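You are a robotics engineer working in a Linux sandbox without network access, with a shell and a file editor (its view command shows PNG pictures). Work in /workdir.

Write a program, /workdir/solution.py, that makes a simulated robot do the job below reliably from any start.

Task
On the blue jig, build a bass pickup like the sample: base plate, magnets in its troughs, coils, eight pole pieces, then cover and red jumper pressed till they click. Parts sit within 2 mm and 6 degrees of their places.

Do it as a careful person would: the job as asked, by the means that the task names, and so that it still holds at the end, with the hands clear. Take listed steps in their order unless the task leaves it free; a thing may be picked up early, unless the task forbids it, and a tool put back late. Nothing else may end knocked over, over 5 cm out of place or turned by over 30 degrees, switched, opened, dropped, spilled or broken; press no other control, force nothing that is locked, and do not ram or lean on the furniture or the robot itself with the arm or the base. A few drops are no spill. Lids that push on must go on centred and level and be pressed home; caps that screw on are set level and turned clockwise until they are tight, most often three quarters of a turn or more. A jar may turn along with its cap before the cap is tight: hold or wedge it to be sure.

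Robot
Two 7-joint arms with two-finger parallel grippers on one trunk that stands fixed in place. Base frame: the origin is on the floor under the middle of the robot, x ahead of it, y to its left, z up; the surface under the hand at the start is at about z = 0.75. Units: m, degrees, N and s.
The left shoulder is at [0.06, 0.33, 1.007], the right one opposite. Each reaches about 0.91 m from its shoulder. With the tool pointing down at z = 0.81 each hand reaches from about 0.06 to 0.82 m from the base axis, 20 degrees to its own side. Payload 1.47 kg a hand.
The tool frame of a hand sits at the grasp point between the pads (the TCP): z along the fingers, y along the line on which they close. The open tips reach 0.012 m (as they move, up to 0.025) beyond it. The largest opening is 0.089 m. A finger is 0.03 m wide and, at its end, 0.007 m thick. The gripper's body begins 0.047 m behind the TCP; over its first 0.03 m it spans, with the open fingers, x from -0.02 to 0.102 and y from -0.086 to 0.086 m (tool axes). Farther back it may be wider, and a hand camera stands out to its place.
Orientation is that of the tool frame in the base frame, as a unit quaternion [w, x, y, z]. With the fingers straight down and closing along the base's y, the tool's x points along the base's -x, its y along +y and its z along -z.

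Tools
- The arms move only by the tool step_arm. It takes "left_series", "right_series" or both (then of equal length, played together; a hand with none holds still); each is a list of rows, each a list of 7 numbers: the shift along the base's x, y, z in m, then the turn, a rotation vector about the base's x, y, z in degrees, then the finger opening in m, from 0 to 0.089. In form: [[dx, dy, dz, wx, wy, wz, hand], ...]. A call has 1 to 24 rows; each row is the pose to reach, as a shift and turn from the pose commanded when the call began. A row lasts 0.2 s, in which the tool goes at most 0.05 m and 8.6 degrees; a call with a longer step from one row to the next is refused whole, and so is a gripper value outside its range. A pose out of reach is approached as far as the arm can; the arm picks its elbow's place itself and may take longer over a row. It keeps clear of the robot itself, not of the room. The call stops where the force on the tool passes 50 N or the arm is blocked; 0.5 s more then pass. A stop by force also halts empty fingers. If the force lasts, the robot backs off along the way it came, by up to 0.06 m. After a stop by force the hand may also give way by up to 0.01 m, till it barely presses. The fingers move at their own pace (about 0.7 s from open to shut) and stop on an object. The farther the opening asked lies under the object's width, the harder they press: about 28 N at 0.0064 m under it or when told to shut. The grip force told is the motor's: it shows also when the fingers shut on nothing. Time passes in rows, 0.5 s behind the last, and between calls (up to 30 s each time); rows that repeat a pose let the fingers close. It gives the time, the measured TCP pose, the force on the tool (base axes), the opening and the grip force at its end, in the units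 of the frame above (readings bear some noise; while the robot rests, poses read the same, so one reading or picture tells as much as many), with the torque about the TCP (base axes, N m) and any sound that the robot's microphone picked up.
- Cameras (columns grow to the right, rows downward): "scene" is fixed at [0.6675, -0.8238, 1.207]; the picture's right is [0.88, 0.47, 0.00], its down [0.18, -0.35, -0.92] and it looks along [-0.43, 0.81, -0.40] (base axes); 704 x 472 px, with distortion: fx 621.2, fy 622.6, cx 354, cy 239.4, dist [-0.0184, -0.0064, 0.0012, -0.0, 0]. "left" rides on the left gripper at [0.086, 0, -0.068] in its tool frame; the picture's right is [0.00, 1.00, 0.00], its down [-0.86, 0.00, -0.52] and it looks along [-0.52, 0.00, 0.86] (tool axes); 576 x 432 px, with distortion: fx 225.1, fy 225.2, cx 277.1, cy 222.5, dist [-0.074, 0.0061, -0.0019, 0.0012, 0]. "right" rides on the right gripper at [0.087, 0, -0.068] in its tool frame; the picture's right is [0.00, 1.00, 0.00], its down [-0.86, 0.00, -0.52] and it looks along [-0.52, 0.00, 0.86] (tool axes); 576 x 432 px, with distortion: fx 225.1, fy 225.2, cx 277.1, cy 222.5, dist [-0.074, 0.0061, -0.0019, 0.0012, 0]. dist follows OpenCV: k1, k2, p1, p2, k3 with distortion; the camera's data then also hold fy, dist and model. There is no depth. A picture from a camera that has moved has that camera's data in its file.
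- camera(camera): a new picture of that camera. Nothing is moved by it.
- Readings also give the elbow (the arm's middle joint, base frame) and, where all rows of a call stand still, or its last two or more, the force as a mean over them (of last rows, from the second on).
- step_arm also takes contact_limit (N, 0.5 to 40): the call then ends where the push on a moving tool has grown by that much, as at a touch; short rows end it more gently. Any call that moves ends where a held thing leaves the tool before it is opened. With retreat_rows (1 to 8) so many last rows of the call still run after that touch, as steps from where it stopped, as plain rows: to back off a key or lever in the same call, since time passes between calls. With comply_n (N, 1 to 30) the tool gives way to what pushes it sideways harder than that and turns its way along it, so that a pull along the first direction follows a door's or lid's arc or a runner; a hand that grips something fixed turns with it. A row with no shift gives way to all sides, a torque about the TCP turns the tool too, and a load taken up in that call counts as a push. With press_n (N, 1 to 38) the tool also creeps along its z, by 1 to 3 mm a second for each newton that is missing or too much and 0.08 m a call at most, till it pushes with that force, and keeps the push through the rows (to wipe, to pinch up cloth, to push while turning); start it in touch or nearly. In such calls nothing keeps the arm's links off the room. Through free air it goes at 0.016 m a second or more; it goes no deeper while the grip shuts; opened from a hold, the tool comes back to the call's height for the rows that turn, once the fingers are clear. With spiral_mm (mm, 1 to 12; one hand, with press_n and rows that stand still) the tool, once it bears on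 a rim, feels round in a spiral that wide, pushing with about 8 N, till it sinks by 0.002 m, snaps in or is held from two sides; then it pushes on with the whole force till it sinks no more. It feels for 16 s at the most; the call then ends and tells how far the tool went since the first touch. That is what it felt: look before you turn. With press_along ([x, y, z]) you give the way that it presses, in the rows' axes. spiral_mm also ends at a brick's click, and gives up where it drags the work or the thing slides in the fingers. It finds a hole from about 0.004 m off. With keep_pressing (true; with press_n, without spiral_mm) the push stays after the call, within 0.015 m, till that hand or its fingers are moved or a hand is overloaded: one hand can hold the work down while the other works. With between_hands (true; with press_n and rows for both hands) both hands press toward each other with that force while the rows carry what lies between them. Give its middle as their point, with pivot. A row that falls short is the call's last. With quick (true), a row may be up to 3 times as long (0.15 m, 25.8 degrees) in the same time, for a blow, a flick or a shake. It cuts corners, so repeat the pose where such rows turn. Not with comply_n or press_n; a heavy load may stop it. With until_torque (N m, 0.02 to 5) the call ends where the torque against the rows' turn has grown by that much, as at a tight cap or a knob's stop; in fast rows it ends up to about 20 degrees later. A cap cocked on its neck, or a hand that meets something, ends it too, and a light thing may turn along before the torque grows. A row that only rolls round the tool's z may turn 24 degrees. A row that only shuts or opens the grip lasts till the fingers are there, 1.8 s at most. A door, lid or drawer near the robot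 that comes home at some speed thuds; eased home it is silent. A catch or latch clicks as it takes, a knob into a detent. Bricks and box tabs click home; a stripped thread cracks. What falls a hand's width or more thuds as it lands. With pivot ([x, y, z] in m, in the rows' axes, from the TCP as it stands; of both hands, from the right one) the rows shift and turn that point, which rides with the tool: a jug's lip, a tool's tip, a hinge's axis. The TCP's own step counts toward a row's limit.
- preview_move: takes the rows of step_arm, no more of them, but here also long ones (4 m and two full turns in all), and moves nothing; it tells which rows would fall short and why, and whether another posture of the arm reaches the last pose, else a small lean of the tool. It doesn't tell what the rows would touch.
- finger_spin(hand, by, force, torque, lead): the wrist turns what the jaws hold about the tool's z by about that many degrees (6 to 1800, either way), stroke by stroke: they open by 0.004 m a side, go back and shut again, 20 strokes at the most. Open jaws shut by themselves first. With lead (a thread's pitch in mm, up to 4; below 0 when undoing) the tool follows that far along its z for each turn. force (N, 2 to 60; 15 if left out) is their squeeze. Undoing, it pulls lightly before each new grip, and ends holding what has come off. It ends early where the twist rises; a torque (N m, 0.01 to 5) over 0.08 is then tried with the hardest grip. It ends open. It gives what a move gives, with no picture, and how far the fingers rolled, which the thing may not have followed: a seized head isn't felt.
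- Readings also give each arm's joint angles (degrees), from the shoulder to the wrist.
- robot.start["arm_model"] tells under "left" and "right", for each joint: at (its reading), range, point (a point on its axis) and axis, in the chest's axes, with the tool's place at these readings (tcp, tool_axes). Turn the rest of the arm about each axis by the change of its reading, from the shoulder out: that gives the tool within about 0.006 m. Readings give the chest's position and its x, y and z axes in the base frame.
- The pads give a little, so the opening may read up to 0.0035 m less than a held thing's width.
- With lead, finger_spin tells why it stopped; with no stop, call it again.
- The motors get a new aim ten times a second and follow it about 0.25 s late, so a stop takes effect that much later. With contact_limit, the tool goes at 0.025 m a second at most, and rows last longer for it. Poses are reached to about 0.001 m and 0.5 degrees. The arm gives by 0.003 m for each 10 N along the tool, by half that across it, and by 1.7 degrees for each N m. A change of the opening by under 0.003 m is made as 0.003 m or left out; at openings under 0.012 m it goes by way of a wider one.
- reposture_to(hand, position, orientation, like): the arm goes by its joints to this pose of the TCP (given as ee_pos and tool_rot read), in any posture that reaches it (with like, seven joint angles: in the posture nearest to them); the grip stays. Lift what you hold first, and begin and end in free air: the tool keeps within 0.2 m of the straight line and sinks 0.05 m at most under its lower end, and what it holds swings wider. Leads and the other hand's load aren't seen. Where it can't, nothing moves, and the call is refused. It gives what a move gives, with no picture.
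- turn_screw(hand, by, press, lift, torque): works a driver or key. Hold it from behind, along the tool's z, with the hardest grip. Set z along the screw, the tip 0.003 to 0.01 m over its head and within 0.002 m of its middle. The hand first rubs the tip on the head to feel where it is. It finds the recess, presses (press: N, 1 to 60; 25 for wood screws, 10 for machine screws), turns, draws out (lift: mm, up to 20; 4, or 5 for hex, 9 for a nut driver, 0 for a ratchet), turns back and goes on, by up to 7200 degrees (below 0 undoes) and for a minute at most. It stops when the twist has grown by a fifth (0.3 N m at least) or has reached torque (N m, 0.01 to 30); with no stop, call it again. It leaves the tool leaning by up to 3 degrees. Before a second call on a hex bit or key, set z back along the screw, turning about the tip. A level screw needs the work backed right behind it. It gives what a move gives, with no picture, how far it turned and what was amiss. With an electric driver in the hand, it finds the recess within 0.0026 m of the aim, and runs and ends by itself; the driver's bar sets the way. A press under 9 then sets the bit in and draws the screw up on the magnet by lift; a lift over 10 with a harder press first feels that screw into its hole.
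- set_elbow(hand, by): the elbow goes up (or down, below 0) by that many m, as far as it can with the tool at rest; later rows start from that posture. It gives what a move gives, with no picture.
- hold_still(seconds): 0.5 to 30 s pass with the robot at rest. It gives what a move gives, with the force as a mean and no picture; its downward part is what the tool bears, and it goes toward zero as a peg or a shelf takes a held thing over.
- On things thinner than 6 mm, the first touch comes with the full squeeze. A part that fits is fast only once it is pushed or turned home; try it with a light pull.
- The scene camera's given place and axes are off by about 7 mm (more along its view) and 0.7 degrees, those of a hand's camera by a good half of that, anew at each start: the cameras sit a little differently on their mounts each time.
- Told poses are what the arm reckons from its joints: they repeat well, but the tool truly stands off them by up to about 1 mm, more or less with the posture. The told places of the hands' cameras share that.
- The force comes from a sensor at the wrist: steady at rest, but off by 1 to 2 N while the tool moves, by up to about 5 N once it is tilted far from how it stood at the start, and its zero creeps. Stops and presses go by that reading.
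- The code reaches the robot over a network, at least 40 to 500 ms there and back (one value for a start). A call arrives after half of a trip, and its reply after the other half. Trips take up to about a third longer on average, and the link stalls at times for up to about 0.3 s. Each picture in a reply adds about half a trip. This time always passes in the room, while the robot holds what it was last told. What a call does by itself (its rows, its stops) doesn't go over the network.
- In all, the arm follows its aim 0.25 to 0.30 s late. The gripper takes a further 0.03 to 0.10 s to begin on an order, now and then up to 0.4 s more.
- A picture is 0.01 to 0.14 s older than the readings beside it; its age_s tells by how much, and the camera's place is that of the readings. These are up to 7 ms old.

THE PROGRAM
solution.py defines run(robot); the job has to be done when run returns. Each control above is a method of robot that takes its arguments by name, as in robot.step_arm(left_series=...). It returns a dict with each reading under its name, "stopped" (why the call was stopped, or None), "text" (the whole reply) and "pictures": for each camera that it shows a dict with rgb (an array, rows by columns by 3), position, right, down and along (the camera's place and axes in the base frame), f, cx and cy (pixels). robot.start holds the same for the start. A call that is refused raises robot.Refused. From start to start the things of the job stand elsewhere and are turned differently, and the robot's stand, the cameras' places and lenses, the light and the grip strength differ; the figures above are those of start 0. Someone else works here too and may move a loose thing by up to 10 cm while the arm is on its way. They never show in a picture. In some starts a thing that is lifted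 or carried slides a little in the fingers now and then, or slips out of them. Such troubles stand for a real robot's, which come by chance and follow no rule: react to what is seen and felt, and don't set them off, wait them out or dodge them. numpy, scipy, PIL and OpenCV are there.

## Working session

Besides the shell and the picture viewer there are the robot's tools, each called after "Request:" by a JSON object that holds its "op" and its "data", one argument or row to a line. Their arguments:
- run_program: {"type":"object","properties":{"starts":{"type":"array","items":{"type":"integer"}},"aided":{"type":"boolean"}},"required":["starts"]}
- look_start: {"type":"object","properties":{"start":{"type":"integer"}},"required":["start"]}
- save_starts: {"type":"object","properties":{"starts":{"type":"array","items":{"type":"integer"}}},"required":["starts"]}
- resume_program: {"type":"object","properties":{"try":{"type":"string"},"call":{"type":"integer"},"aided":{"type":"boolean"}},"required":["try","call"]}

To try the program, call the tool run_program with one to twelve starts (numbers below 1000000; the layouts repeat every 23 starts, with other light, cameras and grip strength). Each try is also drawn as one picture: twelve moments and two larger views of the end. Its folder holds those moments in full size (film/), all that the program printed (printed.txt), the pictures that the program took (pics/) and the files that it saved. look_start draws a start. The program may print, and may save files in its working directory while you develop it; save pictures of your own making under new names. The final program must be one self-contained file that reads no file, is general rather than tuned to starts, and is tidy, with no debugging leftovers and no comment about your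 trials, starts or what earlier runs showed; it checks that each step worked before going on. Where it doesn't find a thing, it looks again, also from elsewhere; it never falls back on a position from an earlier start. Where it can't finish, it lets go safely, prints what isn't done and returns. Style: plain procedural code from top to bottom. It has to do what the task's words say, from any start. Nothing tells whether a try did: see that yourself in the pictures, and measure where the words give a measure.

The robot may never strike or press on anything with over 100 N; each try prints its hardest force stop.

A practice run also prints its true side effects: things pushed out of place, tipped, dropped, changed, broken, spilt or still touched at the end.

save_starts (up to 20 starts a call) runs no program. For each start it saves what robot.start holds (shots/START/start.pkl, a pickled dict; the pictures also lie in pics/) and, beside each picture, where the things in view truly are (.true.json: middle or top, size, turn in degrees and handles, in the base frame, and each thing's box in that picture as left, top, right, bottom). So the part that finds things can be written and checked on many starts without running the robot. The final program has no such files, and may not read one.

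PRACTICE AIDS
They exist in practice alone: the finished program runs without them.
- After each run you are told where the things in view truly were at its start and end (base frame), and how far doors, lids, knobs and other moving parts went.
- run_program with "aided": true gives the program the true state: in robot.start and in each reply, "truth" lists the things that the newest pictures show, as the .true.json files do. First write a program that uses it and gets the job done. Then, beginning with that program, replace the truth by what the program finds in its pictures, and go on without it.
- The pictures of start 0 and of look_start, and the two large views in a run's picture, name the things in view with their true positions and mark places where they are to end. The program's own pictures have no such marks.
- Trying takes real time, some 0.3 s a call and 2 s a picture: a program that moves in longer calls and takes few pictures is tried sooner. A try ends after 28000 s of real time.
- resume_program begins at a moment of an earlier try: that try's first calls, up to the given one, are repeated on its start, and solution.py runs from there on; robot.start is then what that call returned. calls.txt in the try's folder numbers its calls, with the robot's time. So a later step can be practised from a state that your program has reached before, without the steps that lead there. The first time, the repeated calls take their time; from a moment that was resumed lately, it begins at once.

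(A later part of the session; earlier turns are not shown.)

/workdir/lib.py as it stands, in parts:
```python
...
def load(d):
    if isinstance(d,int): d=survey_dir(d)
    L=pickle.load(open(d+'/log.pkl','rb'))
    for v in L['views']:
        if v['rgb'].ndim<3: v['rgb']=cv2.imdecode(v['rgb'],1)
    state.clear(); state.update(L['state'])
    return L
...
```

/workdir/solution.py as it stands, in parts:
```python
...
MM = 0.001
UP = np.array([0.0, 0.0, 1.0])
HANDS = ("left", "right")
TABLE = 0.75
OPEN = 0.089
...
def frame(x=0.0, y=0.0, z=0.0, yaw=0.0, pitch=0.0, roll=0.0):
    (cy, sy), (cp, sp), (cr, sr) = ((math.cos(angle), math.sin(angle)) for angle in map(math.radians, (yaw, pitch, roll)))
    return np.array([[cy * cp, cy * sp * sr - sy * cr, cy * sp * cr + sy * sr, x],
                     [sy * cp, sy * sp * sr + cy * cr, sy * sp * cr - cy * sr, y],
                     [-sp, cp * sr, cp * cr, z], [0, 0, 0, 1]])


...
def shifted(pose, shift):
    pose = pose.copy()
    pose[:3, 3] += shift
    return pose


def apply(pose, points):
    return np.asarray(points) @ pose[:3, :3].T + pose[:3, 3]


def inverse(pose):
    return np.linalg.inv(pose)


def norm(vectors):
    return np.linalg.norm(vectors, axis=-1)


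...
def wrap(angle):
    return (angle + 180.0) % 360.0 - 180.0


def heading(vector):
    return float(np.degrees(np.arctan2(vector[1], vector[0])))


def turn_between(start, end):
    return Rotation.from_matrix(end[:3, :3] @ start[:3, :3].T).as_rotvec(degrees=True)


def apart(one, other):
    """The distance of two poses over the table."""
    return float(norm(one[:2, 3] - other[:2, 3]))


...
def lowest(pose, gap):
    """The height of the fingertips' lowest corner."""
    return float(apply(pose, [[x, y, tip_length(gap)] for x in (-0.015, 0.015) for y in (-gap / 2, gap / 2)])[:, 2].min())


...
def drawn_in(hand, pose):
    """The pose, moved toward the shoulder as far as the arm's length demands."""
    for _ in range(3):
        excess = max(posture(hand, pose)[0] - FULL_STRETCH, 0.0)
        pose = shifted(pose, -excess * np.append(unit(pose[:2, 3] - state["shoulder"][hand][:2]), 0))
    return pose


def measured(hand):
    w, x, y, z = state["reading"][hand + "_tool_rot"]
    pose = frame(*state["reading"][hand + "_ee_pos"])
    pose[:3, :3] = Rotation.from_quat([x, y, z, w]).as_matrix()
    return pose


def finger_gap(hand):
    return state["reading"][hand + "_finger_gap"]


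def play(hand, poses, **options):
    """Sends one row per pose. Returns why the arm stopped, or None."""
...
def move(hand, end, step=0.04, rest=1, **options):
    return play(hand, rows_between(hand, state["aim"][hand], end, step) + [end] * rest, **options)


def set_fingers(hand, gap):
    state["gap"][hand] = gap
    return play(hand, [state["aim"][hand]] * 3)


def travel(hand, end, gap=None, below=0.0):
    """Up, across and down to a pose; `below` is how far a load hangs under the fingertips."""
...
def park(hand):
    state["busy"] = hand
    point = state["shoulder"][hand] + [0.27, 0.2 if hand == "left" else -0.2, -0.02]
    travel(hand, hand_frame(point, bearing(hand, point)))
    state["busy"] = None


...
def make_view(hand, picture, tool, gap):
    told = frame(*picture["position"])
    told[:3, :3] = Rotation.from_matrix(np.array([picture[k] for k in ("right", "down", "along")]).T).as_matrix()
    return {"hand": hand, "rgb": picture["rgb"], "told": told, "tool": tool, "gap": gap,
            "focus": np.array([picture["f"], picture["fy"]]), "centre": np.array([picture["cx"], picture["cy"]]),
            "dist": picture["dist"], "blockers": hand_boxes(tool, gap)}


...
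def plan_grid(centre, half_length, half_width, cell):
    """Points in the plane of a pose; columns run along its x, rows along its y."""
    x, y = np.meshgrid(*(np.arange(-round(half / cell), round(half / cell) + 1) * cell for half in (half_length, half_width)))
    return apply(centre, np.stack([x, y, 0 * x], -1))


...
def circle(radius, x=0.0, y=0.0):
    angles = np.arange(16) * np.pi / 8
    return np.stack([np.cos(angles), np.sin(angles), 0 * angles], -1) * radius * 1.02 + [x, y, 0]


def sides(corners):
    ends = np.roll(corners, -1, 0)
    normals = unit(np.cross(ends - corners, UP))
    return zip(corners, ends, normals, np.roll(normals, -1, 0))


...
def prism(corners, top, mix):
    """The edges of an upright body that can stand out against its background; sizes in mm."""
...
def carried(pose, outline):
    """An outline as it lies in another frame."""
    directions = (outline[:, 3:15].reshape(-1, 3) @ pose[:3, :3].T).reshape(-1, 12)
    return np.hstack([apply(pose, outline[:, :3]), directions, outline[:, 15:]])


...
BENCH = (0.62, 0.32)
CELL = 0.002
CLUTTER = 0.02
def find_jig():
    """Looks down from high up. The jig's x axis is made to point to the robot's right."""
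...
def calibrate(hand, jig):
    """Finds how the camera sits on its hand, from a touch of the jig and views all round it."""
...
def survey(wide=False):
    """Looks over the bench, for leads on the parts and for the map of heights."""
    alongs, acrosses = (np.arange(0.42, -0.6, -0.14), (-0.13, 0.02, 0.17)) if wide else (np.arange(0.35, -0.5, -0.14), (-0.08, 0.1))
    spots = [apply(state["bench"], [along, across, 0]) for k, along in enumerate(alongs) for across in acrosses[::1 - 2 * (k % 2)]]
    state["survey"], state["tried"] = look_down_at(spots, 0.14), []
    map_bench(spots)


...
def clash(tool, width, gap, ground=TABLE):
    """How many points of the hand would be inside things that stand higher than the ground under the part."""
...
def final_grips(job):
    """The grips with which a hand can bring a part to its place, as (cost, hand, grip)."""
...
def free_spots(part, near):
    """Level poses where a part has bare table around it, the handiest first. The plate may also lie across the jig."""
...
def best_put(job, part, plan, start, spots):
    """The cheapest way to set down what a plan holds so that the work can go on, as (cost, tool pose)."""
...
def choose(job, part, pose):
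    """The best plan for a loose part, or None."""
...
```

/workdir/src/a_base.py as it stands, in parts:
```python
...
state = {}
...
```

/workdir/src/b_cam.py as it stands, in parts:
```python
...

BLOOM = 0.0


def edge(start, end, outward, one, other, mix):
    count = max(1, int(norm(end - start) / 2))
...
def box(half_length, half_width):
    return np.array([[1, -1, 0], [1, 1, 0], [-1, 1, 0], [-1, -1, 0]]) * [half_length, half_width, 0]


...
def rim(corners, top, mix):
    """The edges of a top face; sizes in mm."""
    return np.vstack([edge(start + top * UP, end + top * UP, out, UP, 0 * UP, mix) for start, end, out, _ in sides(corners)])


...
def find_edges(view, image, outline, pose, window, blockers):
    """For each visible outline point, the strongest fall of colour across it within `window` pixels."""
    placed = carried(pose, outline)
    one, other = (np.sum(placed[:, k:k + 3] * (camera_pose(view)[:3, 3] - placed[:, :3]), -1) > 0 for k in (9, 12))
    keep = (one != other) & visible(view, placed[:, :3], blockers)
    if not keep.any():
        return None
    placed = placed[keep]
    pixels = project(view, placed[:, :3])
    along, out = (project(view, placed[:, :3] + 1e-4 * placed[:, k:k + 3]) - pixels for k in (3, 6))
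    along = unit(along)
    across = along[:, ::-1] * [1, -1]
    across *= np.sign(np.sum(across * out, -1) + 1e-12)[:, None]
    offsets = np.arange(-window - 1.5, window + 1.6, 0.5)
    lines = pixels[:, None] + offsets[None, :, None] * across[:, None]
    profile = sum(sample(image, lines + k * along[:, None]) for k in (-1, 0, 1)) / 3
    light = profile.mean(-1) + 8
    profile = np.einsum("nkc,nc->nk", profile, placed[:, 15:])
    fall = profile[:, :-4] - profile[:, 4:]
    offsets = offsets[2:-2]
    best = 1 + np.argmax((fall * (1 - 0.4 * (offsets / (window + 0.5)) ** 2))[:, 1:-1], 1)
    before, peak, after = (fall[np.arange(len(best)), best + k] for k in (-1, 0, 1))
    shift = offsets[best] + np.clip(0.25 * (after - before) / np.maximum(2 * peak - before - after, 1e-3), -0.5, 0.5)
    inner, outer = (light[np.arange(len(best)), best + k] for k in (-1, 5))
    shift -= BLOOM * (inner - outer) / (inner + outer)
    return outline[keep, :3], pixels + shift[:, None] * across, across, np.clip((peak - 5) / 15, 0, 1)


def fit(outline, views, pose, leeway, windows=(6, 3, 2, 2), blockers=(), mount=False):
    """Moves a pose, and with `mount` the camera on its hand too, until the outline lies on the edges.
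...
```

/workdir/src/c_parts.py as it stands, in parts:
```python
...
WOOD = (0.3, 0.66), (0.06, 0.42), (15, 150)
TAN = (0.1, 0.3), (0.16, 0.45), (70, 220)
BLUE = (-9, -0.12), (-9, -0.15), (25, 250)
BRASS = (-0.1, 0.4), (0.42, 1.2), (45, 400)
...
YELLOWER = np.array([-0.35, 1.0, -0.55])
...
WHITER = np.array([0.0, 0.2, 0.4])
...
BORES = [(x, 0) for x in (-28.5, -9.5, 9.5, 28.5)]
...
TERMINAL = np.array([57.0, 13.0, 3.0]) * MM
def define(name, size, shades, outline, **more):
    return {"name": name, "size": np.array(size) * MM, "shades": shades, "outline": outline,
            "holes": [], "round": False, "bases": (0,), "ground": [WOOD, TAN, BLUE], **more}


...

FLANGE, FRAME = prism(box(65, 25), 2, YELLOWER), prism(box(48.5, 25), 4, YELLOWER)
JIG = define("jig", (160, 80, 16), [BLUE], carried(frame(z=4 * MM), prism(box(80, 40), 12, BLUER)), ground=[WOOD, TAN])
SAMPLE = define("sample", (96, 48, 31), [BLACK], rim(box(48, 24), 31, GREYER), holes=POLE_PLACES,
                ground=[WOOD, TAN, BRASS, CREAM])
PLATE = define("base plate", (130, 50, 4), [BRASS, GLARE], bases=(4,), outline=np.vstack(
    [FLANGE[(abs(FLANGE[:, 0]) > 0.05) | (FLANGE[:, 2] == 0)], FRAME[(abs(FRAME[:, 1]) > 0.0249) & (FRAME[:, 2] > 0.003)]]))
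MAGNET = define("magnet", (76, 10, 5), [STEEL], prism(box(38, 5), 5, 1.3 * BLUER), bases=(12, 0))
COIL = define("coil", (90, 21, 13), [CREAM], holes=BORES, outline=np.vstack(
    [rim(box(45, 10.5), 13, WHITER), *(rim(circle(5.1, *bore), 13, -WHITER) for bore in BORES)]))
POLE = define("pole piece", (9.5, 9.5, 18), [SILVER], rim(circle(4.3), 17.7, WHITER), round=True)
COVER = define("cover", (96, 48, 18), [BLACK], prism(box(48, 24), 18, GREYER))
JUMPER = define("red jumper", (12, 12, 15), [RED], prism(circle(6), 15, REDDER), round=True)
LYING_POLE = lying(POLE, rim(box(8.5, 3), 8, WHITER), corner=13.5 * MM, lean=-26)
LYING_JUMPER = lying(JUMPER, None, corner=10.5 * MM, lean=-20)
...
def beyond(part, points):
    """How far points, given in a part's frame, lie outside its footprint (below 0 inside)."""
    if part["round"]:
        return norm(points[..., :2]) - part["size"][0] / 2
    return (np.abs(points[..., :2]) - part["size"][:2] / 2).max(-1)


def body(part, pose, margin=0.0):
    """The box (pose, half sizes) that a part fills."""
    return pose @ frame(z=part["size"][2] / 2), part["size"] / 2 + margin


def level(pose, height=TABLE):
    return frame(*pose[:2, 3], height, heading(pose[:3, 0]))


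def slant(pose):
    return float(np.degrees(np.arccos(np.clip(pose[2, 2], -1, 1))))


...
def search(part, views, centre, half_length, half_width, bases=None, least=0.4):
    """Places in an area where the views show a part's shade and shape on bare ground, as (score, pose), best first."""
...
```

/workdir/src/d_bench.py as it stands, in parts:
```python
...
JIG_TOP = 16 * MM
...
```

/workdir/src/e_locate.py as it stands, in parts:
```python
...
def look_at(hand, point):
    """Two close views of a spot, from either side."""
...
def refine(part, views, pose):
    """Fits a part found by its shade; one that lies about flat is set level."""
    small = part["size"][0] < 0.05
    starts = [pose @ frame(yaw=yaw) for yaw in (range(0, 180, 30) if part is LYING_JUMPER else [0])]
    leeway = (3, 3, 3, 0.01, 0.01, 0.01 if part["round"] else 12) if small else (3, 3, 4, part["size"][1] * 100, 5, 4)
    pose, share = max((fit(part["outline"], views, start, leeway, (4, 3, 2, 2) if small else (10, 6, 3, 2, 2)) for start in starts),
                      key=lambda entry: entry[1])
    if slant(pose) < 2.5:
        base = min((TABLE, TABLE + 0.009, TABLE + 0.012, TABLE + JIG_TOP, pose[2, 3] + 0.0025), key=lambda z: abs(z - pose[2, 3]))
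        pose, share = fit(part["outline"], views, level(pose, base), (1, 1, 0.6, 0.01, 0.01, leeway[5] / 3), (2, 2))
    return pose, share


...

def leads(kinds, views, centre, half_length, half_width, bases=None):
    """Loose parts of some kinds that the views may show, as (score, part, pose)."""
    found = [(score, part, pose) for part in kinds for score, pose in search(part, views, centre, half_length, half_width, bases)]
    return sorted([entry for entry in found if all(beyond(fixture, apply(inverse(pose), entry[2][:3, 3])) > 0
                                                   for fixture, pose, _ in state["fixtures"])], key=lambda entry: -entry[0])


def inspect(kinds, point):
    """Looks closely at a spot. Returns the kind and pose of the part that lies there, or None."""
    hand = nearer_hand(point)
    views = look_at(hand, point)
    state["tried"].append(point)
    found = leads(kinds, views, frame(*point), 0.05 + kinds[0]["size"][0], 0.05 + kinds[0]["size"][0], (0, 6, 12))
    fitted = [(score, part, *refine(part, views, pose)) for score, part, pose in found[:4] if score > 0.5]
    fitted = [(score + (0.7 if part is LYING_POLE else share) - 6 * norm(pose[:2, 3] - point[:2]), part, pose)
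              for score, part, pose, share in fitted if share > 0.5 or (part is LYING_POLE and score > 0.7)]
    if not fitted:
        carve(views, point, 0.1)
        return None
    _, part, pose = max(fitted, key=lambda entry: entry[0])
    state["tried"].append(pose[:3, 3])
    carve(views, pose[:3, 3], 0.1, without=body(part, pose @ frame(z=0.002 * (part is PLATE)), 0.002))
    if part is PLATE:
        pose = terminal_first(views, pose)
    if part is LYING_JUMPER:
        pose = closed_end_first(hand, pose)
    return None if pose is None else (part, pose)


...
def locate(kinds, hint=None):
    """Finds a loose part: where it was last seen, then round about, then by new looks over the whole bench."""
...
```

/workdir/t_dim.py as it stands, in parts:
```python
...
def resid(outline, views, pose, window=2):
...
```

```bash
cd /workdir && python3 - <<'E'
def sub(path, old, new, count=1):
    s=open(path).read()
    assert old in s, (path, old)
    open(path,'w').write(s.replace(old,new,count))
sub('src/b_cam.py','''    light = profile.mean(-1) + 8
''','')
sub('src/b_cam.py','''    inner, outer = (light[np.arange(len(best)), best + k] for k in (-1, 5))
    shift -= BLOOM * (inner - outer) / (inner + outer)
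''','')
sub('src/b_cam.py','''BLOOM = 0.0


''','')
E
cat > t_dim6.py <<'E'
from t_dim import *
def RIM(h1,h2,g): return np.vstack([(a:=rim(box(65+g,25+g),h1,YELLOWER))[abs(a[:,0])>0.051],(a:=rim(box(48.5,25+g),h2,YELLOWER))[abs(a[:,1])>0.0249]])
sets=[]
for r in ('013_start0','013_start11'):
    L=load('runs/'+r); hand='left'
    views=[L['views'][n] for n in range(2,8)]; j0=state['jig'][hand].copy(); top=j0[2,3]+0.0154
    state['mount'][hand]=np.eye(4)
    j,s=fit(JIG['outline'],views,level(j0,top-JIG_TOP),(8,8,0.02,0.01,0.01,3),(16,10,6,3,2,2),mount=True)
    for who,ns,outline,p0,p1,sh in L['fits']:
        if who in('<genexpr>','placed') and len(outline)==358 and sh>0.8:
            sets.append((dict(state),[L['views'][n] for n in ns],p1,j[2,3]+(JIG_TOP if who=='placed' else 0)))
for h1,h2,g in ((2,4,0),(2,4,.15),(2,4,.3),(2,4,.45),(2,5,.15),(3,5,0),(3,5,.15),(3,4,.15),(2,4.5,.2),(2.5,4.5,.2)):
    out=[]
    for st,vs,p,z in sets:
        state.update(st); o=RIM(h1,h2,g)
        q,s=fit(o,vs,p,(3,3,4,3,3,3),(4,3,2,2)); R,W,P=resid(o,vs,q); ok=(abs(R)<1)&(W>0.4)
        out.append(((q[2,3]-z)*1000,R[ok].std()))
    out=np.array(out); print(h1,h2,g,np.round(out[:,0],1),np.round(out[:,1],2),'%.3f'%out[:,1].mean())
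E
python3 t_dim6.py
```

```text
2 4 0 [1.1 0.8 1.  1.4 1.2] [0.18 0.13 0.21 0.32 0.35] 0.239
2 4 0.15 [0.8 0.4 0.8 1.1 0.9] [0.19 0.16 0.2  0.25 0.28] 0.218
2 4 0.3 [0.6 0.  0.6 0.8 0.6] [0.21 0.24 0.22 0.23 0.24] 0.228
2 4 0.45 [ 0.4 -0.3  0.4  0.5  0.4] [0.24 0.36 0.25 0.24 0.24] 0.266
2 5 0.15 [ 0.7 -0.2  0.3  0.4  0.3] [0.22 0.28 0.31 0.24 0.28] 0.265
3 5 0 [ 0.1 -0.2 -0.   0.4  0.2] [0.18 0.13 0.21 0.32 0.35] 0.240
3 5 0.15 [-0.2 -0.6 -0.2  0.1 -0.1] [0.19 0.16 0.2  0.25 0.29] 0.219
3 4 0.15 [-0.  -0.2  0.3  0.9  0.7] [0.33 0.23 0.3  0.28 0.29] 0.285
2 4.5 0.2 [ 0.7 -0.   0.5  0.6  0.4] [0.17 0.22 0.24 0.21 0.25] 0.219
2.5 4.5 0.2 [ 0.2 -0.2  0.2  0.5  0.3] [0.19 0.18 0.21 0.25 0.26] 0.219
```

```bash
cd /workdir && python3 - <<'E'
def sub(path, old, new, count=1):
    s=open(path).read()
    assert old in s, (path, old)
    open(path,'w').write(s.replace(old,new,count))
c='src/c_parts.py'
sub(c,'''FLANGE, FRAME = prism(box(65, 25), 2, YELLOWER), prism(box(48.5, 25), 4, YELLOWER)''','''FLANGE, FRAME = rim(box(65.2, 25.2), 2.6, YELLOWER), rim(box(48.5, 25.2), 4.6, YELLOWER)''')
sub(c,'''bases=(4,), outline=np.vstack(
    [FLANGE[(abs(FLANGE[:, 0]) > 0.05) | (FLANGE[:, 2] == 0)], FRAME[(abs(FRAME[:, 1]) > 0.0249) & (FRAME[:, 2] > 0.003)]]))''',
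'''bases=(4,), ground=[WOOD, TAN, BLUE],
               outline=np.vstack([FLANGE[abs(FLANGE[:, 0]) > 0.051], FRAME[abs(FRAME[:, 1]) > 0.025]]))''')
sub(c,'"ground": [WOOD, TAN, BLUE], **more','"ground": [WOOD, TAN, BLUE, BRASS], **more')
e='src/e_locate.py'
sub(e,'''    return sorted([entry for entry in found if all(beyond(fixture, apply(inverse(pose), entry[2][:3, 3])) > 0
                                                   for fixture, pose, _ in state["fixtures"])], key=lambda entry: -entry[0])
''','''    return sorted([entry for entry in found if loose(*entry[1:])], key=lambda entry: -entry[0])
''')
sub(e,'''def leads(''','''def loose(part, pose):
    """Whether a sighting is none of the things that stay where they are."""
    for fixture, place, _ in state["fixtures"]:
        inside = beyond(fixture, apply(inverse(place), pose[:3, 3])) < 0
        if fixture["name"] == part["name"]:
            if inside and (part["size"][0] < 0.05 or abs(pose[:3, 0] @ place[:3, 0]) > 0.99):
                return False
        elif inside and (fixture is SAMPLE or (fixture is PIN and part["size"][0] < 0.05)):
            return False
    return True


def leads(''')
sub(e,'''    found = leads(kinds, views, frame(*point), 0.05 + kinds[0]["size"][0], 0.05 + kinds[0]["size"][0], (0, 6, 12))
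''','''    reach = 0.05 + kinds[0]["size"][0]
    bases = (0, 6, 12, 17, 22, 28, 36) if beyond(JIG, apply(inverse(state["bench"]), point)) < 0.05 else (0, 6, 12)
    found = leads(kinds, views, frame(*point), reach, reach, bases)
''')
sub(e,'''for score, part, pose, share in fitted if share > 0.5 or (part is LYING_POLE and score > 0.7)]''',
'''for score, part, pose, share in fitted if loose(part, pose) and (share > 0.5 or (part is LYING_POLE and score > 0.7))]''')
sub(e,'''(TABLE, TABLE + 0.009, TABLE + 0.012, TABLE + JIG_TOP, pose[2, 3] + 0.0025), key=lambda z: abs(z - pose[2, 3]))''',
'''(TABLE, TABLE + 0.009, TABLE + 0.012, TABLE + JIG_TOP), key=lambda z: abs(z - pose[2, 3]))
        base = base if abs(base - pose[2, 3]) < 0.0025 else pose[2, 3]''')
sub(c,'''LYING_POLE =''','''PIN = define("pin", (6, 6, 12), [], None, round=True)
LYING_POLE =''')
E
cat > src/g_act.py <<'E'
# ---------------------------------------------------------------- picking up, setting down and seating

def settle(hand, goal):
    """Goes to a pose close by and takes out what the arm misses it by."""
    stop = move(hand, goal, rest=2)
    for _ in range(2):
        miss = goal[:3, 3] - measured(hand)[:3, 3]
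        if stop or norm(miss[:2]) < 0.25 * MM:
            break
        stop = move(hand, shifted(state["aim"][hand], 0.8 * miss), rest=2)
    return stop


def lower(hand, height, limit=4):
    """Feels straight down to a height of the TCP. Returns how far above it the hand ended."""
    start = state["aim"][hand]
    drop = measured(hand)[2, 3] - height
    depths = np.r_[np.arange(0, drop - 0.007, 0.004)[1:], np.arange(max(drop - 0.007, MM), drop, MM), drop]
    play(hand, [shifted(start, -UP * depth) for depth in depths], contact_limit=limit)
    return measured(hand)[2, 3] - height


def rise(hand, by):
    return move(hand, drawn_in(hand, shifted(state["aim"][hand], UP * by)), step=0.01)


def press(hand, force, **options):
    play(hand, [state["aim"][hand]] * 8, press_n=force, press_along=[0, 0, -1], **options)
    state["aim"][hand] = measured(hand)


def holding(hand, width):
    return width - 0.004 < finger_gap(hand) < width + 0.003


def let_go(hand, width):
    set_fingers(hand, max(width + 0.0035, 0.0125))
    rise(hand, 0.022)


def pick(plan, part, pose):
    """Takes a part after a last look at it. Returns whether the hand has it."""
    hand, width, flat = plan["hand"], plan["width"], slant(pose) < 1
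    hover = shifted(pose @ plan["take"], UP * (part["size"][2] + (0.022 if part is PLATE else 0.009)))
    if travel(hand, drawn_in(hand, hover), plan["gap"]):
        return False
    tilt = 0.01 if flat else 0.5
    seen, share = fit(part["outline"], [take_view(hand)], pose, (1.5, 1.5, 0.3, tilt, tilt, 0.01 if part["round"] else 1.5), (5, 3, 2, 2))
    if share < (0.15 if part is LYING_POLE else 0.45) or apart(seen, pose) > 0.005:
        return False
    goal = seen @ plan["take"]
    move(hand, drawn_in(hand, shifted(goal, UP * (hover[2, 3] - goal[2, 3] - 0.004))), rest=2)
    if flat and part["size"][2] < 0.006 and (part is PLATE or pose[2, 3] < TABLE + 0.003):
        above_touch = lowest(goal, plan["gap"]) - seen[2, 3]
        left = lower(hand, goal[2, 3] - above_touch - 0.004, limit=3)
        if left > 0.0065:
            return False
        move(hand, shifted(state["aim"][hand], UP * (above_touch + 0.0003)))
    elif lower(hand, goal[2, 3]) > 0.002:
        return False
    set_fingers(hand, 0.0)
    return holding(hand, width) and not rise(hand, 0.012) and holding(hand, width)


def set_down(hand, put, width):
    """Carries a part to a free spot and leaves it there."""
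    if not travel(hand, drawn_in(hand, shifted(put, UP * 0.012)), below=0.004):
        move(hand, shifted(put, UP * 0.008))
        lower(hand, put[2, 3] - 0.003, limit=3)
    let_go(hand, width)


def line_up(job, hand, grip):
    """Looks at the held part and at its place in one picture. Returns the grip as it is and the tool's pose at the place."""
    part, view = job["part"], take_view(hand)
    spin = 0.01 if part["round"] else 0.6
    held, share = fit(part["outline"], [view], view["tool"] @ inverse(grip), (2, 0.5, 0.3 if part["round"] else 0.6, spin / 2, spin * 3, spin))
    base, _ = fit(job["landmarks"], [view], state["jig"][hand], (1.5, 1.5, 0.25, 0.1, 0.1, 0.4), (5, 3, 2, 2), [body(part, held, 0.002)])
    grip = inverse(held) @ view["tool"] if share > 0.4 else grip
    return grip, level(base, base[2, 3]) @ job["place"] @ grip


def seat(job, hand, grip):
    """Brings a held part over its place and feels it in. Returns whether it went down."""
    width = job["part"]["size"][1]
    goal = state["jig"][hand] @ job["place"] @ grip
    if travel(hand, drawn_in(hand, shifted(goal, UP * job["hover"])), below=job["floor"]):
        return False
    state["heard"] = ""
    for along in (0, 0, 0.8, -0.8, 1.6, -1.6):
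        for _ in range(3):
            grip, goal = line_up(job, hand, grip)
            if apart(goal, measured(hand)) < MM and norm(turn_between(measured(hand), goal)) < 0.7:
                break
            move(hand, shifted(goal, UP * job["hover"]), rest=2)
        goal = goal @ frame(along * MM)
        short = max(0, state["jig"][hand][2, 3] + JIG_TOP + job["clear"] - lowest(goal, width - 0.002))
        settle(hand, shifted(goal, UP * (job["entry"] + 0.002)))
        left = lower(hand, goal[2, 3] + short - 0.002) - 0.002 + short
        if not holding(hand, width):
            return False
        if left < max((job["entry"] + short) / 2, short + MM):
            if job["force"]:
                press(hand, job["force"])
            return True
        move(hand, shifted(goal, UP * job["hover"]), step=0.01, rest=2)
    return False


def placed(job, hand):
    """Looks at a part on the jig from two sides. Returns its pose on the jig, or None if it is not in its place."""
    part, jig = job["part"], state["jig"][hand]
    views = look_at(hand, (jig @ job["place"])[:3, 3])
    base, _ = fit(job["landmarks"], views, jig, (1.5, 1.5, 0.5, 0.2, 0.2, 0.4), (5, 3, 2, 2), [body(part, jig @ job["place"], MM)])
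    spin = 0.01 if part["round"] else 2
    pose, share = fit(part["outline"], views, base @ job["place"], (2, 2, 2, spin / 2, spin, spin), (5, 3, 2, 2))
    miss = inverse(base @ job["place"]) @ pose
    good = share > 0.4 and norm(miss[:2, 3]) < 0.0016 and abs(miss[2, 3]) < 0.002 and norm(turn_between(np.eye(4), miss)) < 3
    return job["place"] @ level(miss, 0) if good else None


def note_fitted(part, place):
    """Enters a part among the things that stay where they are."""
    pose = state["bench"] @ place
    state["fixtures"].append((part, pose, place[2, 3] + part["size"][2]))
    if part is PLATE:
        pins = [(x, y) for x in (-0.0415, 0.0415) for y in (-0.0115, 0.0115)] + [TERMINAL[:2]]
        state["fixtures"] += [(PIN, pose @ frame(x, y), place[2, 3] + 0.012) for x, y in pins]


def install(job):
    """Finds a part, moves it until a hand can take it well, and puts it in its place. Returns its pose on the jig, or None."""
    kinds, hint = job["kinds"], None
    job["part"] = kinds[0]
    job["grips"] = final_grips(job)
    for _ in range(10):
        found = locate(kinds, hint)
        if found is None:
            return None
        part, pose = found
        plan, hint = choose(job, part, pose), pose[:3, 3]
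        if plan is None:
            return None
        hand, width = plan["hand"], plan["width"]
        if not pick(plan, part, pose):
            let_go(hand, plan["gap"] - 0.0035)
            continue
        if plan["put"] is not None:
            set_down(hand, plan["put"], width)
        elif seat(job, hand, plan["grip"]):
            let_go(hand, width)
            place = placed(job, hand)
            if place is not None:
                note_fitted(part, place)
                return place
            hint = (state["bench"] @ job["place"])[:3, 3]
            continue
        elif holding(hand, width):
            aside = best_put(job, part, plan, state["aim"][hand], free_spots(part, hint))
            set_down(hand, pose @ plan["take"] if aside is None else aside[1], width)
        hint = level(measured(hand) @ inverse(plan["grip"]))[:3, 3]
    return None


E
cat > src/h_main.py <<'E'
# ---------------------------------------------------------------- the job

def begin(robot):
    start = robot.start
    state.update(robot=robot, reading=start, heard="", busy=None, fixtures=[], jig={})
    state["shoulder"] = {hand: np.add(start["chest position"], start["arm_model"][hand]["point"][0]) for hand in HANDS}
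    state["aim"] = {hand: measured(hand) for hand in HANDS}
    state["gap"] = {hand: OPEN for hand in HANDS}
    state["mount"] = {hand: np.eye(4) for hand in HANDS}
    state["gain"] = {hand: np.ones(3, np.float32) for hand in HANDS}
    state["heights"] = np.full(plan_grid(frame(), *BENCH, CELL).shape[:2], CLUTTER)


def prepare():
    """Finds the jig, calibrates both hands on it and looks over the bench. Returns whether that worked."""
    jig = state["bench"] = find_jig()
    if jig is None:
        return False
    for hand in HANDS:
        park(hand)
    for hand in HANDS:
        state["jig"][hand], share = calibrate(hand, jig)
    survey()
    state["fixtures"] = [(PIN, jig @ frame(side * 0.056, -side * 0.013), 0.025) for side in (-1, 1)]
    for _, pose in search(SAMPLE, state["survey"], jig, *BENCH, least=0.3)[:1]:
        state["fixtures"] += [(SAMPLE, pose @ frame(along), 0.035) for along in (-0.02, 0.02)]
    return True


def step(kinds, place, landmarks, floor, entry, clear=0.0, hover=None, force=0, **more):
    """One part to be fitted. Heights in mm: the fingertips hold it `floor` above its underside and stay `clear` above the jig;
    it begins to engage `entry` above its place."""
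    return {"kinds": kinds, "place": place, "landmarks": landmarks, "floor": floor * MM, "entry": entry * MM, "clear": clear * MM,
            "hover": (hover or entry + 4) * MM, "force": force, **more}


def build():
    plate = install(step([PLATE], frame(z=JIG_TOP), JIG["outline"], floor=0, entry=8))
    if plate is None:
        return "the base plate"
    landmarks = np.vstack([JIG["outline"], carried(plate, PLATE["outline"])])
    for y in (11.25, -11.25):
        if install(step([MAGNET], plate @ frame(0, y * MM, 2 * MM), landmarks, floor=0.6, entry=2, clear=4, hover=13)) is None:
            return "the magnets"
    coils = []
    for y, floor, clear in ((11.5, 2, 7), (-11.5, 9, 20)):
        coils.append(install(step([COIL], plate @ frame(0, y * MM, 7 * MM), landmarks, floor=floor, entry=5, clear=clear, hover=16)))
        if coils[-1] is None:
            return "the coils"
    for coil in coils:
        for k, (x, _) in enumerate(BORES):
            marks = np.vstack([rim(box(45, 10.5), 13, WHITER), *(rim(circle(5.1, *bore), 13, -WHITER) for bore in BORES[k:])])
            if install(step([POLE, LYING_POLE], coil @ frame(x * MM), carried(coil, marks), floor=8, entry=13, clear=20, hover=21)) is None:
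                return "the pole pieces"
    if install(step([COVER], plate @ frame(z=4 * MM), landmarks, floor=5, entry=16, clear=4, hover=25, force=30)) is None:
        return "the cover"
    if install(step([JUMPER, LYING_JUMPER], plate @ frame(*TERMINAL), landmarks, floor=5, entry=9, clear=4, hover=22, force=25, offset=0.008)) is None:
        return "the red jumper"
    return None


def run(robot):
    begin(robot)
    missing = build() if prepare() else "the jig"
    print("not done:", missing)
E
cat > dev.py <<'E'


import pickle, time, traceback, sys, os
RESUME = None
LOG = {"views": [], "truth": [], "fits": [], "snaps": []}
TRACE = []; CALLS = [0]; DONE = []; SEEN = set()
_run = run
class _Counting:
    def __init__(self, robot): self._robot = robot; self.start = robot.start; self.Refused = robot.Refused
    def __getattr__(self, name):
        inner = getattr(self._robot, name)
        def call(*a, **k):
            CALLS[0] += 1
            return inner(*a, **k)
        return call
def _p(pose, ref=None):
    if pose is None: return "None"
    if ref is not None: pose = inverse(ref) @ pose
    return "[%.1f %.1f %.1f|%.1f %.1f %.1f]" % (*(pose[:3, 3] * 1000), *turn_between(np.eye(4), pose))
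def _say(*a): TRACE.append(" ".join(map(str, ("%4.0f v%d" % (state["reading"]["time"], len(LOG["views"]) - 1), *a))))
def take_view(hand):
    reply = state["robot"].camera(camera=hand)
    view = make_view(hand, reply["pictures"][hand], measured(hand), finger_gap(hand))
    view["n"] = len(LOG["views"]); view["time"] = state["reading"]["time"]; view["tag"] = traceback.extract_stack()[-2].name
    LOG["views"].append(view); LOG["truth"].append(reply.get("truth"))
    return view
def _wrap(name, after):
    inner = globals()[name]
    def outer(*a, **k):
        r = inner(*a, **k)
        after(r, *a, **k)
        return r
    globals()[name] = outer
def _fit(r, outline, views, pose, *a, **k):
    who = traceback.extract_stack()[-3].name
    LOG["fits"].append((who, [v.get("n") for v in views], outline.astype(np.float32), pose, r[0], r[1]))
    if who not in ("refine", "find_jig", "<genexpr>"): _say("  fit", who, len(outline), _p(r[0], pose), "%.2f" % r[1])
def _play(r, hand, poses, **k):
    R = state["reading"]; J = R[hand + "_joint angles"]
    extra = [l for l in R["text"].splitlines() if any(w in l.lower() for w in ("sound", "click", "thud", "spiral", "felt", "short", "press")) and not l.startswith("stopped")]
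    why = str(r)
    if "as much as was asked" in why: why = "touch"
    if (r and why != "touch") or extra or "press_n" in k: _say("  PLAY", hand, k or "", why[:90], "at", np.round(measured(hand)[:3, 3] * 1000, 1), "F", np.round(R[hand + "_force"], 1), " / ".join(extra)[:260])
    key = (str(r)[-30:], tuple(k), bool(extra))
    if key not in SEEN: SEEN.add(key); LOG.setdefault("texts", []).append((list(R), R["text"]))
    if abs(J[4]) > 100 or R[hand + "_elbow"][2] < 0.97: _say("  posture", hand, J, R[hand + "_elbow"])
def _choose(r, job, part, pose):
    if r is None: return _say("PLAN none")
    _say("PLAN", r["hand"], "direct" if r["put"] is None else "raise" if r.get("raises") else "fetch", "tilt %.0f" % np.degrees(np.arcsin(r["grip"][2, 0])),
         "skew %.0f" % (wrap(2 * (heading(r["take"][:3, 1]) - heading(r["grip"][:3, 1]))) / 2), "clash", clash(pose @ r["take"], r["width"], r["gap"], pose[2, 3]),
         "" if r["put"] is None else np.round(apply(inverse(state["bench"]), r["put"][:3, 3]) * 1000))
def _plain(): return {k: v for k, v in state.items() if k not in ("robot", "reading", "heard", "survey")}
PARTS_BY_NAME = {k: v for k, v in globals().items() if isinstance(v, dict) and "shades" in v}
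def _snap():
    s = _plain(); s["fixtures"] = [([k for k, v in PARTS_BY_NAME.items() if v is p][0], a, b) for p, a, b in s["fixtures"]]
    LOG["snaps"].append({"call": CALLS[0], "state": pickle.dumps(s), "survey": [v["n"] for v in state["survey"]], "done": list(DONE), "reading": {k: v for k, v in state["reading"].items() if k != "pictures"}})
    _say("SNAP", len(LOG["snaps"]) - 1, "call", CALLS[0])
_wrap("fit", _fit); _wrap("play", _play); _wrap("choose", _choose)
_wrap("refine", lambda r, part, views, pose: _say("  refine", part["name"], _p(r[0]), "%.2f" % r[1]))
_wrap("inspect", lambda r, kinds, point, *a: _say("inspect", kinds[0]["name"], np.round(point * 1000), "None" if r is None else ("lying " if "upright" in r[0] else "") + _p(r[1])))
_wrap("survey", lambda r, **k: _say("SURVEY", k))
_wrap("pick", lambda r, plan, part, pose: _say("pick", r, "gap %.1f" % (finger_gap(plan["hand"]) * 1000), "F", np.round(state["reading"][plan["hand"] + "_force"], 1)))
_wrap("lower", lambda r, hand, height, **k: _say("  lower left %.2f" % (r * 1000), "touch" if state["reading"]["stopped"] else "", "F", np.round(state["reading"][hand + "_force"], 1)))
_wrap("settle", lambda r, hand, goal: _say("  settle", _p(measured(hand), goal)) if norm(measured(hand)[:2, 3] - goal[:2, 3]) > 0.0003 else None)
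_wrap("seat", lambda r, *a: _say("seat", r))
_wrap("placed", lambda r, job, hand: _say("PLACED", job["part"]["name"], _p(r, job["place"])))
_install, _prepare = install, prepare
SKIP = []
def install(job):
    if SKIP: return SKIP.pop(0)
    r = _install(job)
    if r is not None: DONE.append(r); _snap()
    return r
def prepare():
    if RESUME is None:
        r = _prepare()
        if r: _snap()
        return r
    return True
def _resume(robot):
    old = pickle.load(open("/workdir/runs/%s/log.pkl" % RESUME[0], "rb")); snap = old["snaps"][RESUME[1]]
    state.update(pickle.loads(snap["state"])); state.update(robot=robot, reading=snap["reading"], heard="")
    state["fixtures"] = [(PARTS_BY_NAME[p], a, b) for p, a, b in state["fixtures"]]
    state["survey"] = []
    for n in snap["survey"]:
        v = old["views"][n]; v["rgb"] = cv2.imdecode(v["rgb"], 1); v["n"] = len(LOG["views"])
        LOG["views"].append(v); LOG["truth"].append(old["truth"][n]); state["survey"].append(v)
    SKIP.extend(snap["done"]); DONE.extend(snap["done"]); CALLS[0] = snap["call"]
def run(robot):
    t0 = time.time(); c0 = time.process_time()
    if RESUME: globals()["begin"] = _resume
    try:
        _run(_Counting(robot))
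    except Exception:
        print(traceback.format_exc())
    LOG["state"] = _plain()
    for v in LOG["views"]: v["rgb"] = cv2.imencode(".png", v["rgb"])[1]
    pickle.dump(LOG, open("log.pkl", "wb"))
    with open("trace.txt", "w") as f: f.write("\n".join(TRACE) + "\n")
    print("real", round(time.time() - t0), "cpu", round(time.process_time() - c0), "views", len(LOG["views"]))
E
cat > build.sh <<'E'
#!/bin/sh
# build.sh [dev [RUN SNAP]]
cd /workdir; cat src/*.py > solution.py; [ "$1" = dev ] && cat dev.py >> solution.py
if [ -n "$2" ]; then sed -i "s/^RESUME = None/RESUME = ('$2', $3)/" solution.py; grep "SNAP $3 " runs/$2/trace.txt; fi
python3 -m py_compile solution.py
E
./build.sh dev
```

```text
(no output)
```

Request:
{"op": "run_program", "data": {
  "starts": [0,11,9,2],
  "aided": true
}}

```text
start 0: the program ran to its end; ended at 1231 s after 647 calls; force stops 0; side effects: none; picture: runs/014_start0/film.png
truly, at the start (base frame, m): base plate middle [0.387, 0.413, 0.756], turned 81.0 degrees; magnet bar middle [0.432, 0.135, 0.764], turned -92.0 degrees; wound coil middle [0.527, 0.298, 0.756], turned -78.0 degrees; magnet bar middle [0.384, 0.134, 0.764], turned -87.0 degrees; wound coil middle [0.425, 0.241, 0.756], turned -176.0 degrees; pole piece middle [0.305, -0.096, 0.759], turned 104.0 degrees; pole piece middle [0.361, -0.374, 0.759], turned -117.0 degrees; pole piece middle [0.391, 0.06, 0.759], turned -154.0 degrees; pole piece middle [0.652, -0.154, 0.759], turned -129.0 degrees; pole piece middle [0.39, -0.129, 0.759], turned 106.0 degrees; pole piece middle [0.539, -0.091, 0.759], turned 91.0 degrees; pole piece middle [0.356, 0.063, 0.759], turned -21.0 degrees; pole piece middle [0.543, -0.037, 0.759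], turned 125.0 degrees; pickup cover middle [0.46, -0.204, 0.759], turned -112.0 degrees; red jumper middle [0.312, 0.076, 0.756], turned 75.0 degrees; cross screwdriver middle [0.595, 0.22, 0.765], turned -97.0 degrees
truly, at the end (base frame, m): base plate middle [0.465, -0.046, 0.772], turned -90.0 degrees; wound coil middle [0.454, -0.046, 0.779], turned 90.0 degrees; wound coil middle [0.476, -0.046, 0.779], turned 90.0 degrees; pole piece middle [0.454, -0.055, 0.782], turned 124.0 degrees; pole piece middle [0.476, -0.017, 0.782], turned 101.0 degrees; pole piece middle [0.476, -0.055, 0.782], turned 123.0 degrees; pole piece middle [0.476, -0.074, 0.782], turned 147.0 degrees; pole piece middle [0.454, -0.037, 0.782], turned -78.0 degrees; pole piece middle [0.454, -0.075, 0.782], turned -87.0 degrees; pole piece middle [0.476, -0.036, 0.782], turned -107.0 degrees; pole piece middle [0.454, -0.018, 0.782], turned -56.0 degrees; pickup cover middle [0.463, -0.19, 0.759], turned -90.0 degrees; red jumper middle [0.312, 0.076, 0.756], turned 75.0 degrees; blue jig middle [0.465, -0.045, 0.762], turned -90.0 degrees; pole rack middle [0.36, -0.23, 0.754], turned -90.0 degrees; marker pen middle [0.585, -0.06, 0.759], turned -99.0 degrees
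truly, parts that move: largest hex key turns from 0 (shut) to 180 (open) degrees: -0 at the start, -0 to -0 on the way, -0 at the end
not done: the cover
real 1384 cpu 82 views 211

start 11: the program ran to its end; ended at 1216 s after 788 calls; force stops 0; side effects: none; picture: runs/014_start11/film.png
truly, at the start (base frame, m): base plate middle [0.677, 0.39, 0.756], turned 8.0 degrees; magnet bar middle [0.572, 0.202, 0.764], turned -96.0 degrees; wound coil middle [0.58, 0.281, 0.756], turned 14.0 degrees; magnet bar middle [0.524, 0.204, 0.764], turned -91.0 degrees; wound coil middle [0.533, 0.401, 0.756], turned 1.0 degrees; pole piece middle [0.728, 0.157, 0.759], turned 22.0 degrees; pole piece middle [0.543, 0.105, 0.759], turned 175.0 degrees; pole piece middle [0.732, -0.128, 0.759], turned -105.0 degrees; pole piece middle [0.563, 0.054, 0.759], turned 16.0 degrees; pole piece middle [0.545, -0.013, 0.759], turned -67.0 degrees; pole piece middle [0.511, 0.007, 0.759], turned 41.0 degrees; pole piece middle [0.621, -0.062, 0.759], turned -42.0 degrees; pole piece middle [0.59, -0.277, 0.759], turned -21.0 degrees; pickup cover middle [0.68, -0.11, 0.759], turned -94.0 degrees; red jumper middle [0.764, 0.176, 0.756], turned 98.0 degrees; parts rest middle [0.582, 0.201, 0.756], turned -93.0 degrees
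truly, at the end (base frame, m): base plate middle [0.666, 0.055, 0.772], turned -90.0 degrees; magnet bar middle [0.678, 0.054, 0.773], turned 91.0 degrees; wound coil middle [0.58, 0.281, 0.756], turned 14.0 degrees; magnet bar middle [0.655, 0.055, 0.77], turned 90.0 degrees; wound coil middle [0.54, 0.342, 0.756], turned 90.0 degrees; pole piece middle [0.728, 0.157, 0.759], turned 22.0 degrees; pole piece middle [0.543, 0.105, 0.759], turned 175.0 degrees; pole piece middle [0.732, -0.128, 0.759], turned -105.0 degrees; pole piece middle [0.563, 0.054, 0.759], turned 16.0 degrees; pole piece middle [0.545, -0.013, 0.759], turned -67.0 degrees; pole piece middle [0.511, 0.007, 0.759], turned 41.0 degrees; pole piece middle [0.621, -0.062, 0.759], turned -42.0 degrees; pole piece middle [0.59, -0.277, 0.759], turned -21.0 degrees; pickup cover middle [0.68, -0.11, 0.759], turned -94.0 degrees; red jumper middle [0.764, 0.176, 0.756], turned 98.0 degrees; parts rest middle [0.582, 0.201, 0.756], turned -93.0 degrees
not done: the coils
real 1627 cpu 50 views 190

start 9: the program ran to its end; ended at 1790 s after 1012 calls; force stops 0; side effects: none; picture: runs/014_start9/film.png
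truly, at the start (base frame, m): base plate middle [0.652, 0.333, 0.756], turned 179.0 degrees; magnet bar middle [0.617, 0.208, 0.764], turned -90.0 degrees; wound coil middle [0.507, 0.436, 0.756], turned 50.0 degrees; magnet bar middle [0.569, 0.206, 0.764], turned -85.0 degrees; wound coil middle [0.62, 0.46, 0.756], turned -52.0 degrees; pole piece middle [0.563, 0.073, 0.759], turned -49.0 degrees; pole piece middle [0.507, -0.24, 0.759], turned -25.0 degrees; pole piece middle [0.59, -0.054, 0.759], turned 108.0 degrees; pole piece middle [0.571, 0.027, 0.759], turned 172.0 degrees; pole piece middle [0.541, 0.039, 0.759], turned 170.0 degrees; pole piece middle [0.558, -0.041, 0.759], turned 90.0 degrees; pole piece middle [0.491, -0.032, 0.759], turned -78.0 degrees; pole piece middle [0.572, -0.253, 0.759], turned -128.0 degrees; pickup cover middle [0.639, -0.126, 0.759], turned -94.0 degrees; red jumper middle [0.528, 0.289, 0.756], turned -120.0 degrees; pole rack middle [0.56, -0.13, 0.754], turned -90.0 degrees
truly, at the end (base frame, m): base plate middle [0.665, 0.055, 0.772], turned -90.0 degrees; wound coil middle [0.654, 0.055, 0.781], turned -90.0 degrees; wound coil middle [0.676, 0.054, 0.779], turned 90.0 degrees; pole piece middle [0.676, 0.044, 0.782], turned -145.0 degrees; pole piece middle [0.654, 0.084, 0.782], turned -73.0 degrees; pole piece middle [0.654, 0.065, 0.783], turned -168.0 degrees; pole piece middle [0.676, 0.025, 0.782], turned 79.0 degrees; pole piece middle [0.676, 0.064, 0.782], turned 78.0 degrees; pole piece middle [0.654, 0.046, 0.783], turned 124.0 degrees; pole piece middle [0.654, 0.027, 0.784], turned 130.0 degrees; pole piece middle [0.676, 0.082, 0.782], turned -169.0 degrees; pickup cover middle [0.639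, -0.126, 0.759], turned -94.0 degrees; red jumper middle [0.528, 0.289, 0.756], turned -120.0 degrees; pole rack middle [0.56, -0.13, 0.754], turned -90.0 degrees; blue jig middle [0.665, 0.055, 0.762], turned -90.0 degrees; mounted sample middle [0.68, -0.26, 0.767], turned -90.0 degrees
not done: the cover
real 2049 cpu 152 views 280

start 2: the program ran to its end; ended at 485 s after 332 calls; force stops 0; side effects: none; picture: runs/014_start2/film.png
truly, at the start (base frame, m): base plate middle [0.549, 0.79, 0.756], turned -81.0 degrees; magnet bar middle [0.479, 0.637, 0.764], turned -92.0 degrees; wound coil middle [0.424, 0.737, 0.756], turned 122.0 degrees; magnet bar middle [0.431, 0.635, 0.764], turned -87.0 degrees; wound coil middle [0.557, 0.894, 0.756], turned 1.0 degrees; pole piece middle [0.586, 0.342, 0.759], turned -61.0 degrees; pole piece middle [0.433, 0.46, 0.759], turned -162.0 degrees; pole piece middle [0.515, 0.57, 0.759], turned -1.0 degrees; pole piece middle [0.449, 0.374, 0.759], turned 114.0 degrees; pole piece middle [0.395, 0.096, 0.759], turned -75.0 degrees; pole piece middle [0.416, 0.562, 0.759], turned -156.0 degrees; pole piece middle [0.514, 0.334, 0.759], turned 39.0 degrees; pole piece middle [0.354, 0.153, 0.759], turned -113.0 degrees; pickup cover middle [0.384, 0.409, 0.759], turned 93.0 degrees; red jumper middle [0.455, 0.569, 0.756], turned 37.0 degrees; blue jig middle [0.515, 0.455, 0.762], turned -90.0 degrees
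truly, at the end (base frame, m): base plate middle [0.516, 0.455, 0.772], turned -90.0 degrees; wound coil middle [0.504, 0.456, 0.779], turned -90.0 degrees; wound coil middle [0.527, 0.456, 0.779], turned -90.0 degrees; pole piece middle [0.586, 0.342, 0.759], turned -61.0 degrees; pole piece middle [0.433, 0.46, 0.759], turned -162.0 degrees; pole piece middle [0.449, 0.374, 0.759], turned 114.0 degrees; pole piece middle [0.395, 0.096, 0.759], turned -75.0 degrees; pole piece middle [0.416, 0.562, 0.759], turned -156.0 degrees; pole piece middle [0.514, 0.334, 0.759], turned 39.0 degrees; pole piece middle [0.354, 0.153, 0.759], turned -113.0 degrees; pickup cover middle [0.384, 0.409, 0.759], turned 93.0 degrees; red jumper middle [0.455, 0.569, 0.756], turned 37.0 degrees; pick tray middle [0.67, 0.97, 0.759], turned -90.0 degrees; guitar pick middle [0.668, 1.006, 0.752], turned -110.0 degrees; guitar pick middle [0.668, 0.971, 0.753], turned -85.0 degrees; guitar pick middle [0.668, 0.936, 0.752], turned -60.0 degrees
not done: the coils
real 574 cpu 42 views 119
```

```bash
cd /workdir && cat > tr.sh <<'E'
#!/bin/sh
# tr.sh RUN [from to] : the main lines of a trace
awk -v a="${2:-0}" -v b="${3:-99999}" '$1>=a && $1<=b' /workdir/runs/$1/trace.txt | grep -E "${4:-PLAN|PLAY|PLACED|seat|pick |SURVEY|inspect|posture}" | grep -v "fit pick" | cut -c1-${5:-150}
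E
chmod +x tr.sh; ./tr.sh 014_start0 0 9999 "PLAY|PLACED|seat F|pick F|SURVEY|None|posture|fetch"; echo; ./tr.sh 014_start2 0 9999 "PLAY|PLACED|seat F|pick F|SURVEY|None|posture|fetch" | head -40
```

```text
 143 v27 SURVEY {}
 199 v35 PLACED base plate [-0.1 -0.2 0.0|0.0 0.0 0.2]
 246 v42 PLACED magnet [0.4 -0.1 0.0|0.0 0.0 -0.1]
 292 v50 PLACED magnet [-0.5 0.4 0.0|0.0 0.0 0.1]
 338 v57 PLACED coil [0.2 0.3 0.0|0.0 0.0 -0.1]
 360 v60   PLAY left  stopped in row 3 (left hand): the held thing left the tool; the commanded pose is now the  at [527.4 297.3 798.3] F [ 0.   0.1 -
 360 v60 pick False gap 0.0 F [ 0.   0.1 -0.3]
 414 v67 PLACED coil [-0.6 0.1 0.0|0.0 0.0 -0.0]
 499 v77 PLACED pole piece [-0.5 0.3 0.0|0.0 0.0 0.0]
 580 v89 PLACED pole piece [-0.1 -0.1 0.0|0.0 0.0 -0.0]
 624 v95 PLACED pole piece [0.0 0.1 0.0|0.0 0.0 -0.0]
 684 v103 PLACED pole piece [-0.1 -0.1 0.0|0.0 0.0 0.0]
 737 v110 PLACED pole piece [-0.1 0.3 0.0|0.0 0.0 0.0]
 788 v116 PLACED pole piece [-0.0 -0.1 0.0|0.0 0.0 0.0]
 798 v118 inspect pole piece [305. -96. 750.] None
 854 v130 PLACED pole piece [0.1 -0.1 0.0|0.0 0.0 0.0]
 869 v132 inspect pole piece [724. 480. 750.] None
 887 v138 inspect pole piece [819. 415. 750.] None
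 939 v145 PLACED pole piece [0.3 0.2 0.0|0.0 0.0 0.0]
1037 v162 seat False
1061 v164 inspect cover [ 463. -189.  750.] None
1122 v182 SURVEY {'wide': False}
1136 v184 inspect cover [ 463. -189.  750.] None
1215 v208 SURVEY {'wide': True}
1230 v210 inspect cover [ 463. -189.  750.] None

 108 v27 SURVEY {}
 146 v33 PLACED base plate [0.7 0.2 0.0|0.0 0.0 -0.0]
 186 v40 PLACED magnet [0.2 -1.4 0.0|0.0 0.0 -0.1]
 230 v48 PLACED magnet [-0.3 -1.1 0.0|0.0 0.0 -0.6]
 236 v50 PLAN left fetch tilt 20 skew 0 clash 0.0 [-352.   28.   30.]
 292 v58 PLACED coil [-1.0 0.0 0.0|0.0 0.0 0.3]
 331 v65 PLACED coil None
 345 v68 pick False gap 29.7 F [-0.6  0.4  4. ]
 364 v71 pick False gap 29.7 F [-0.9  0.1  1.8]
 382 v74 pick False gap 30.0 F [-0.7  0.3  4.3]
 390 v76 inspect coil [504. 457. 773.] None
 429 v94 SURVEY {'wide': False}
 485 v118 SURVEY {'wide': True}
```

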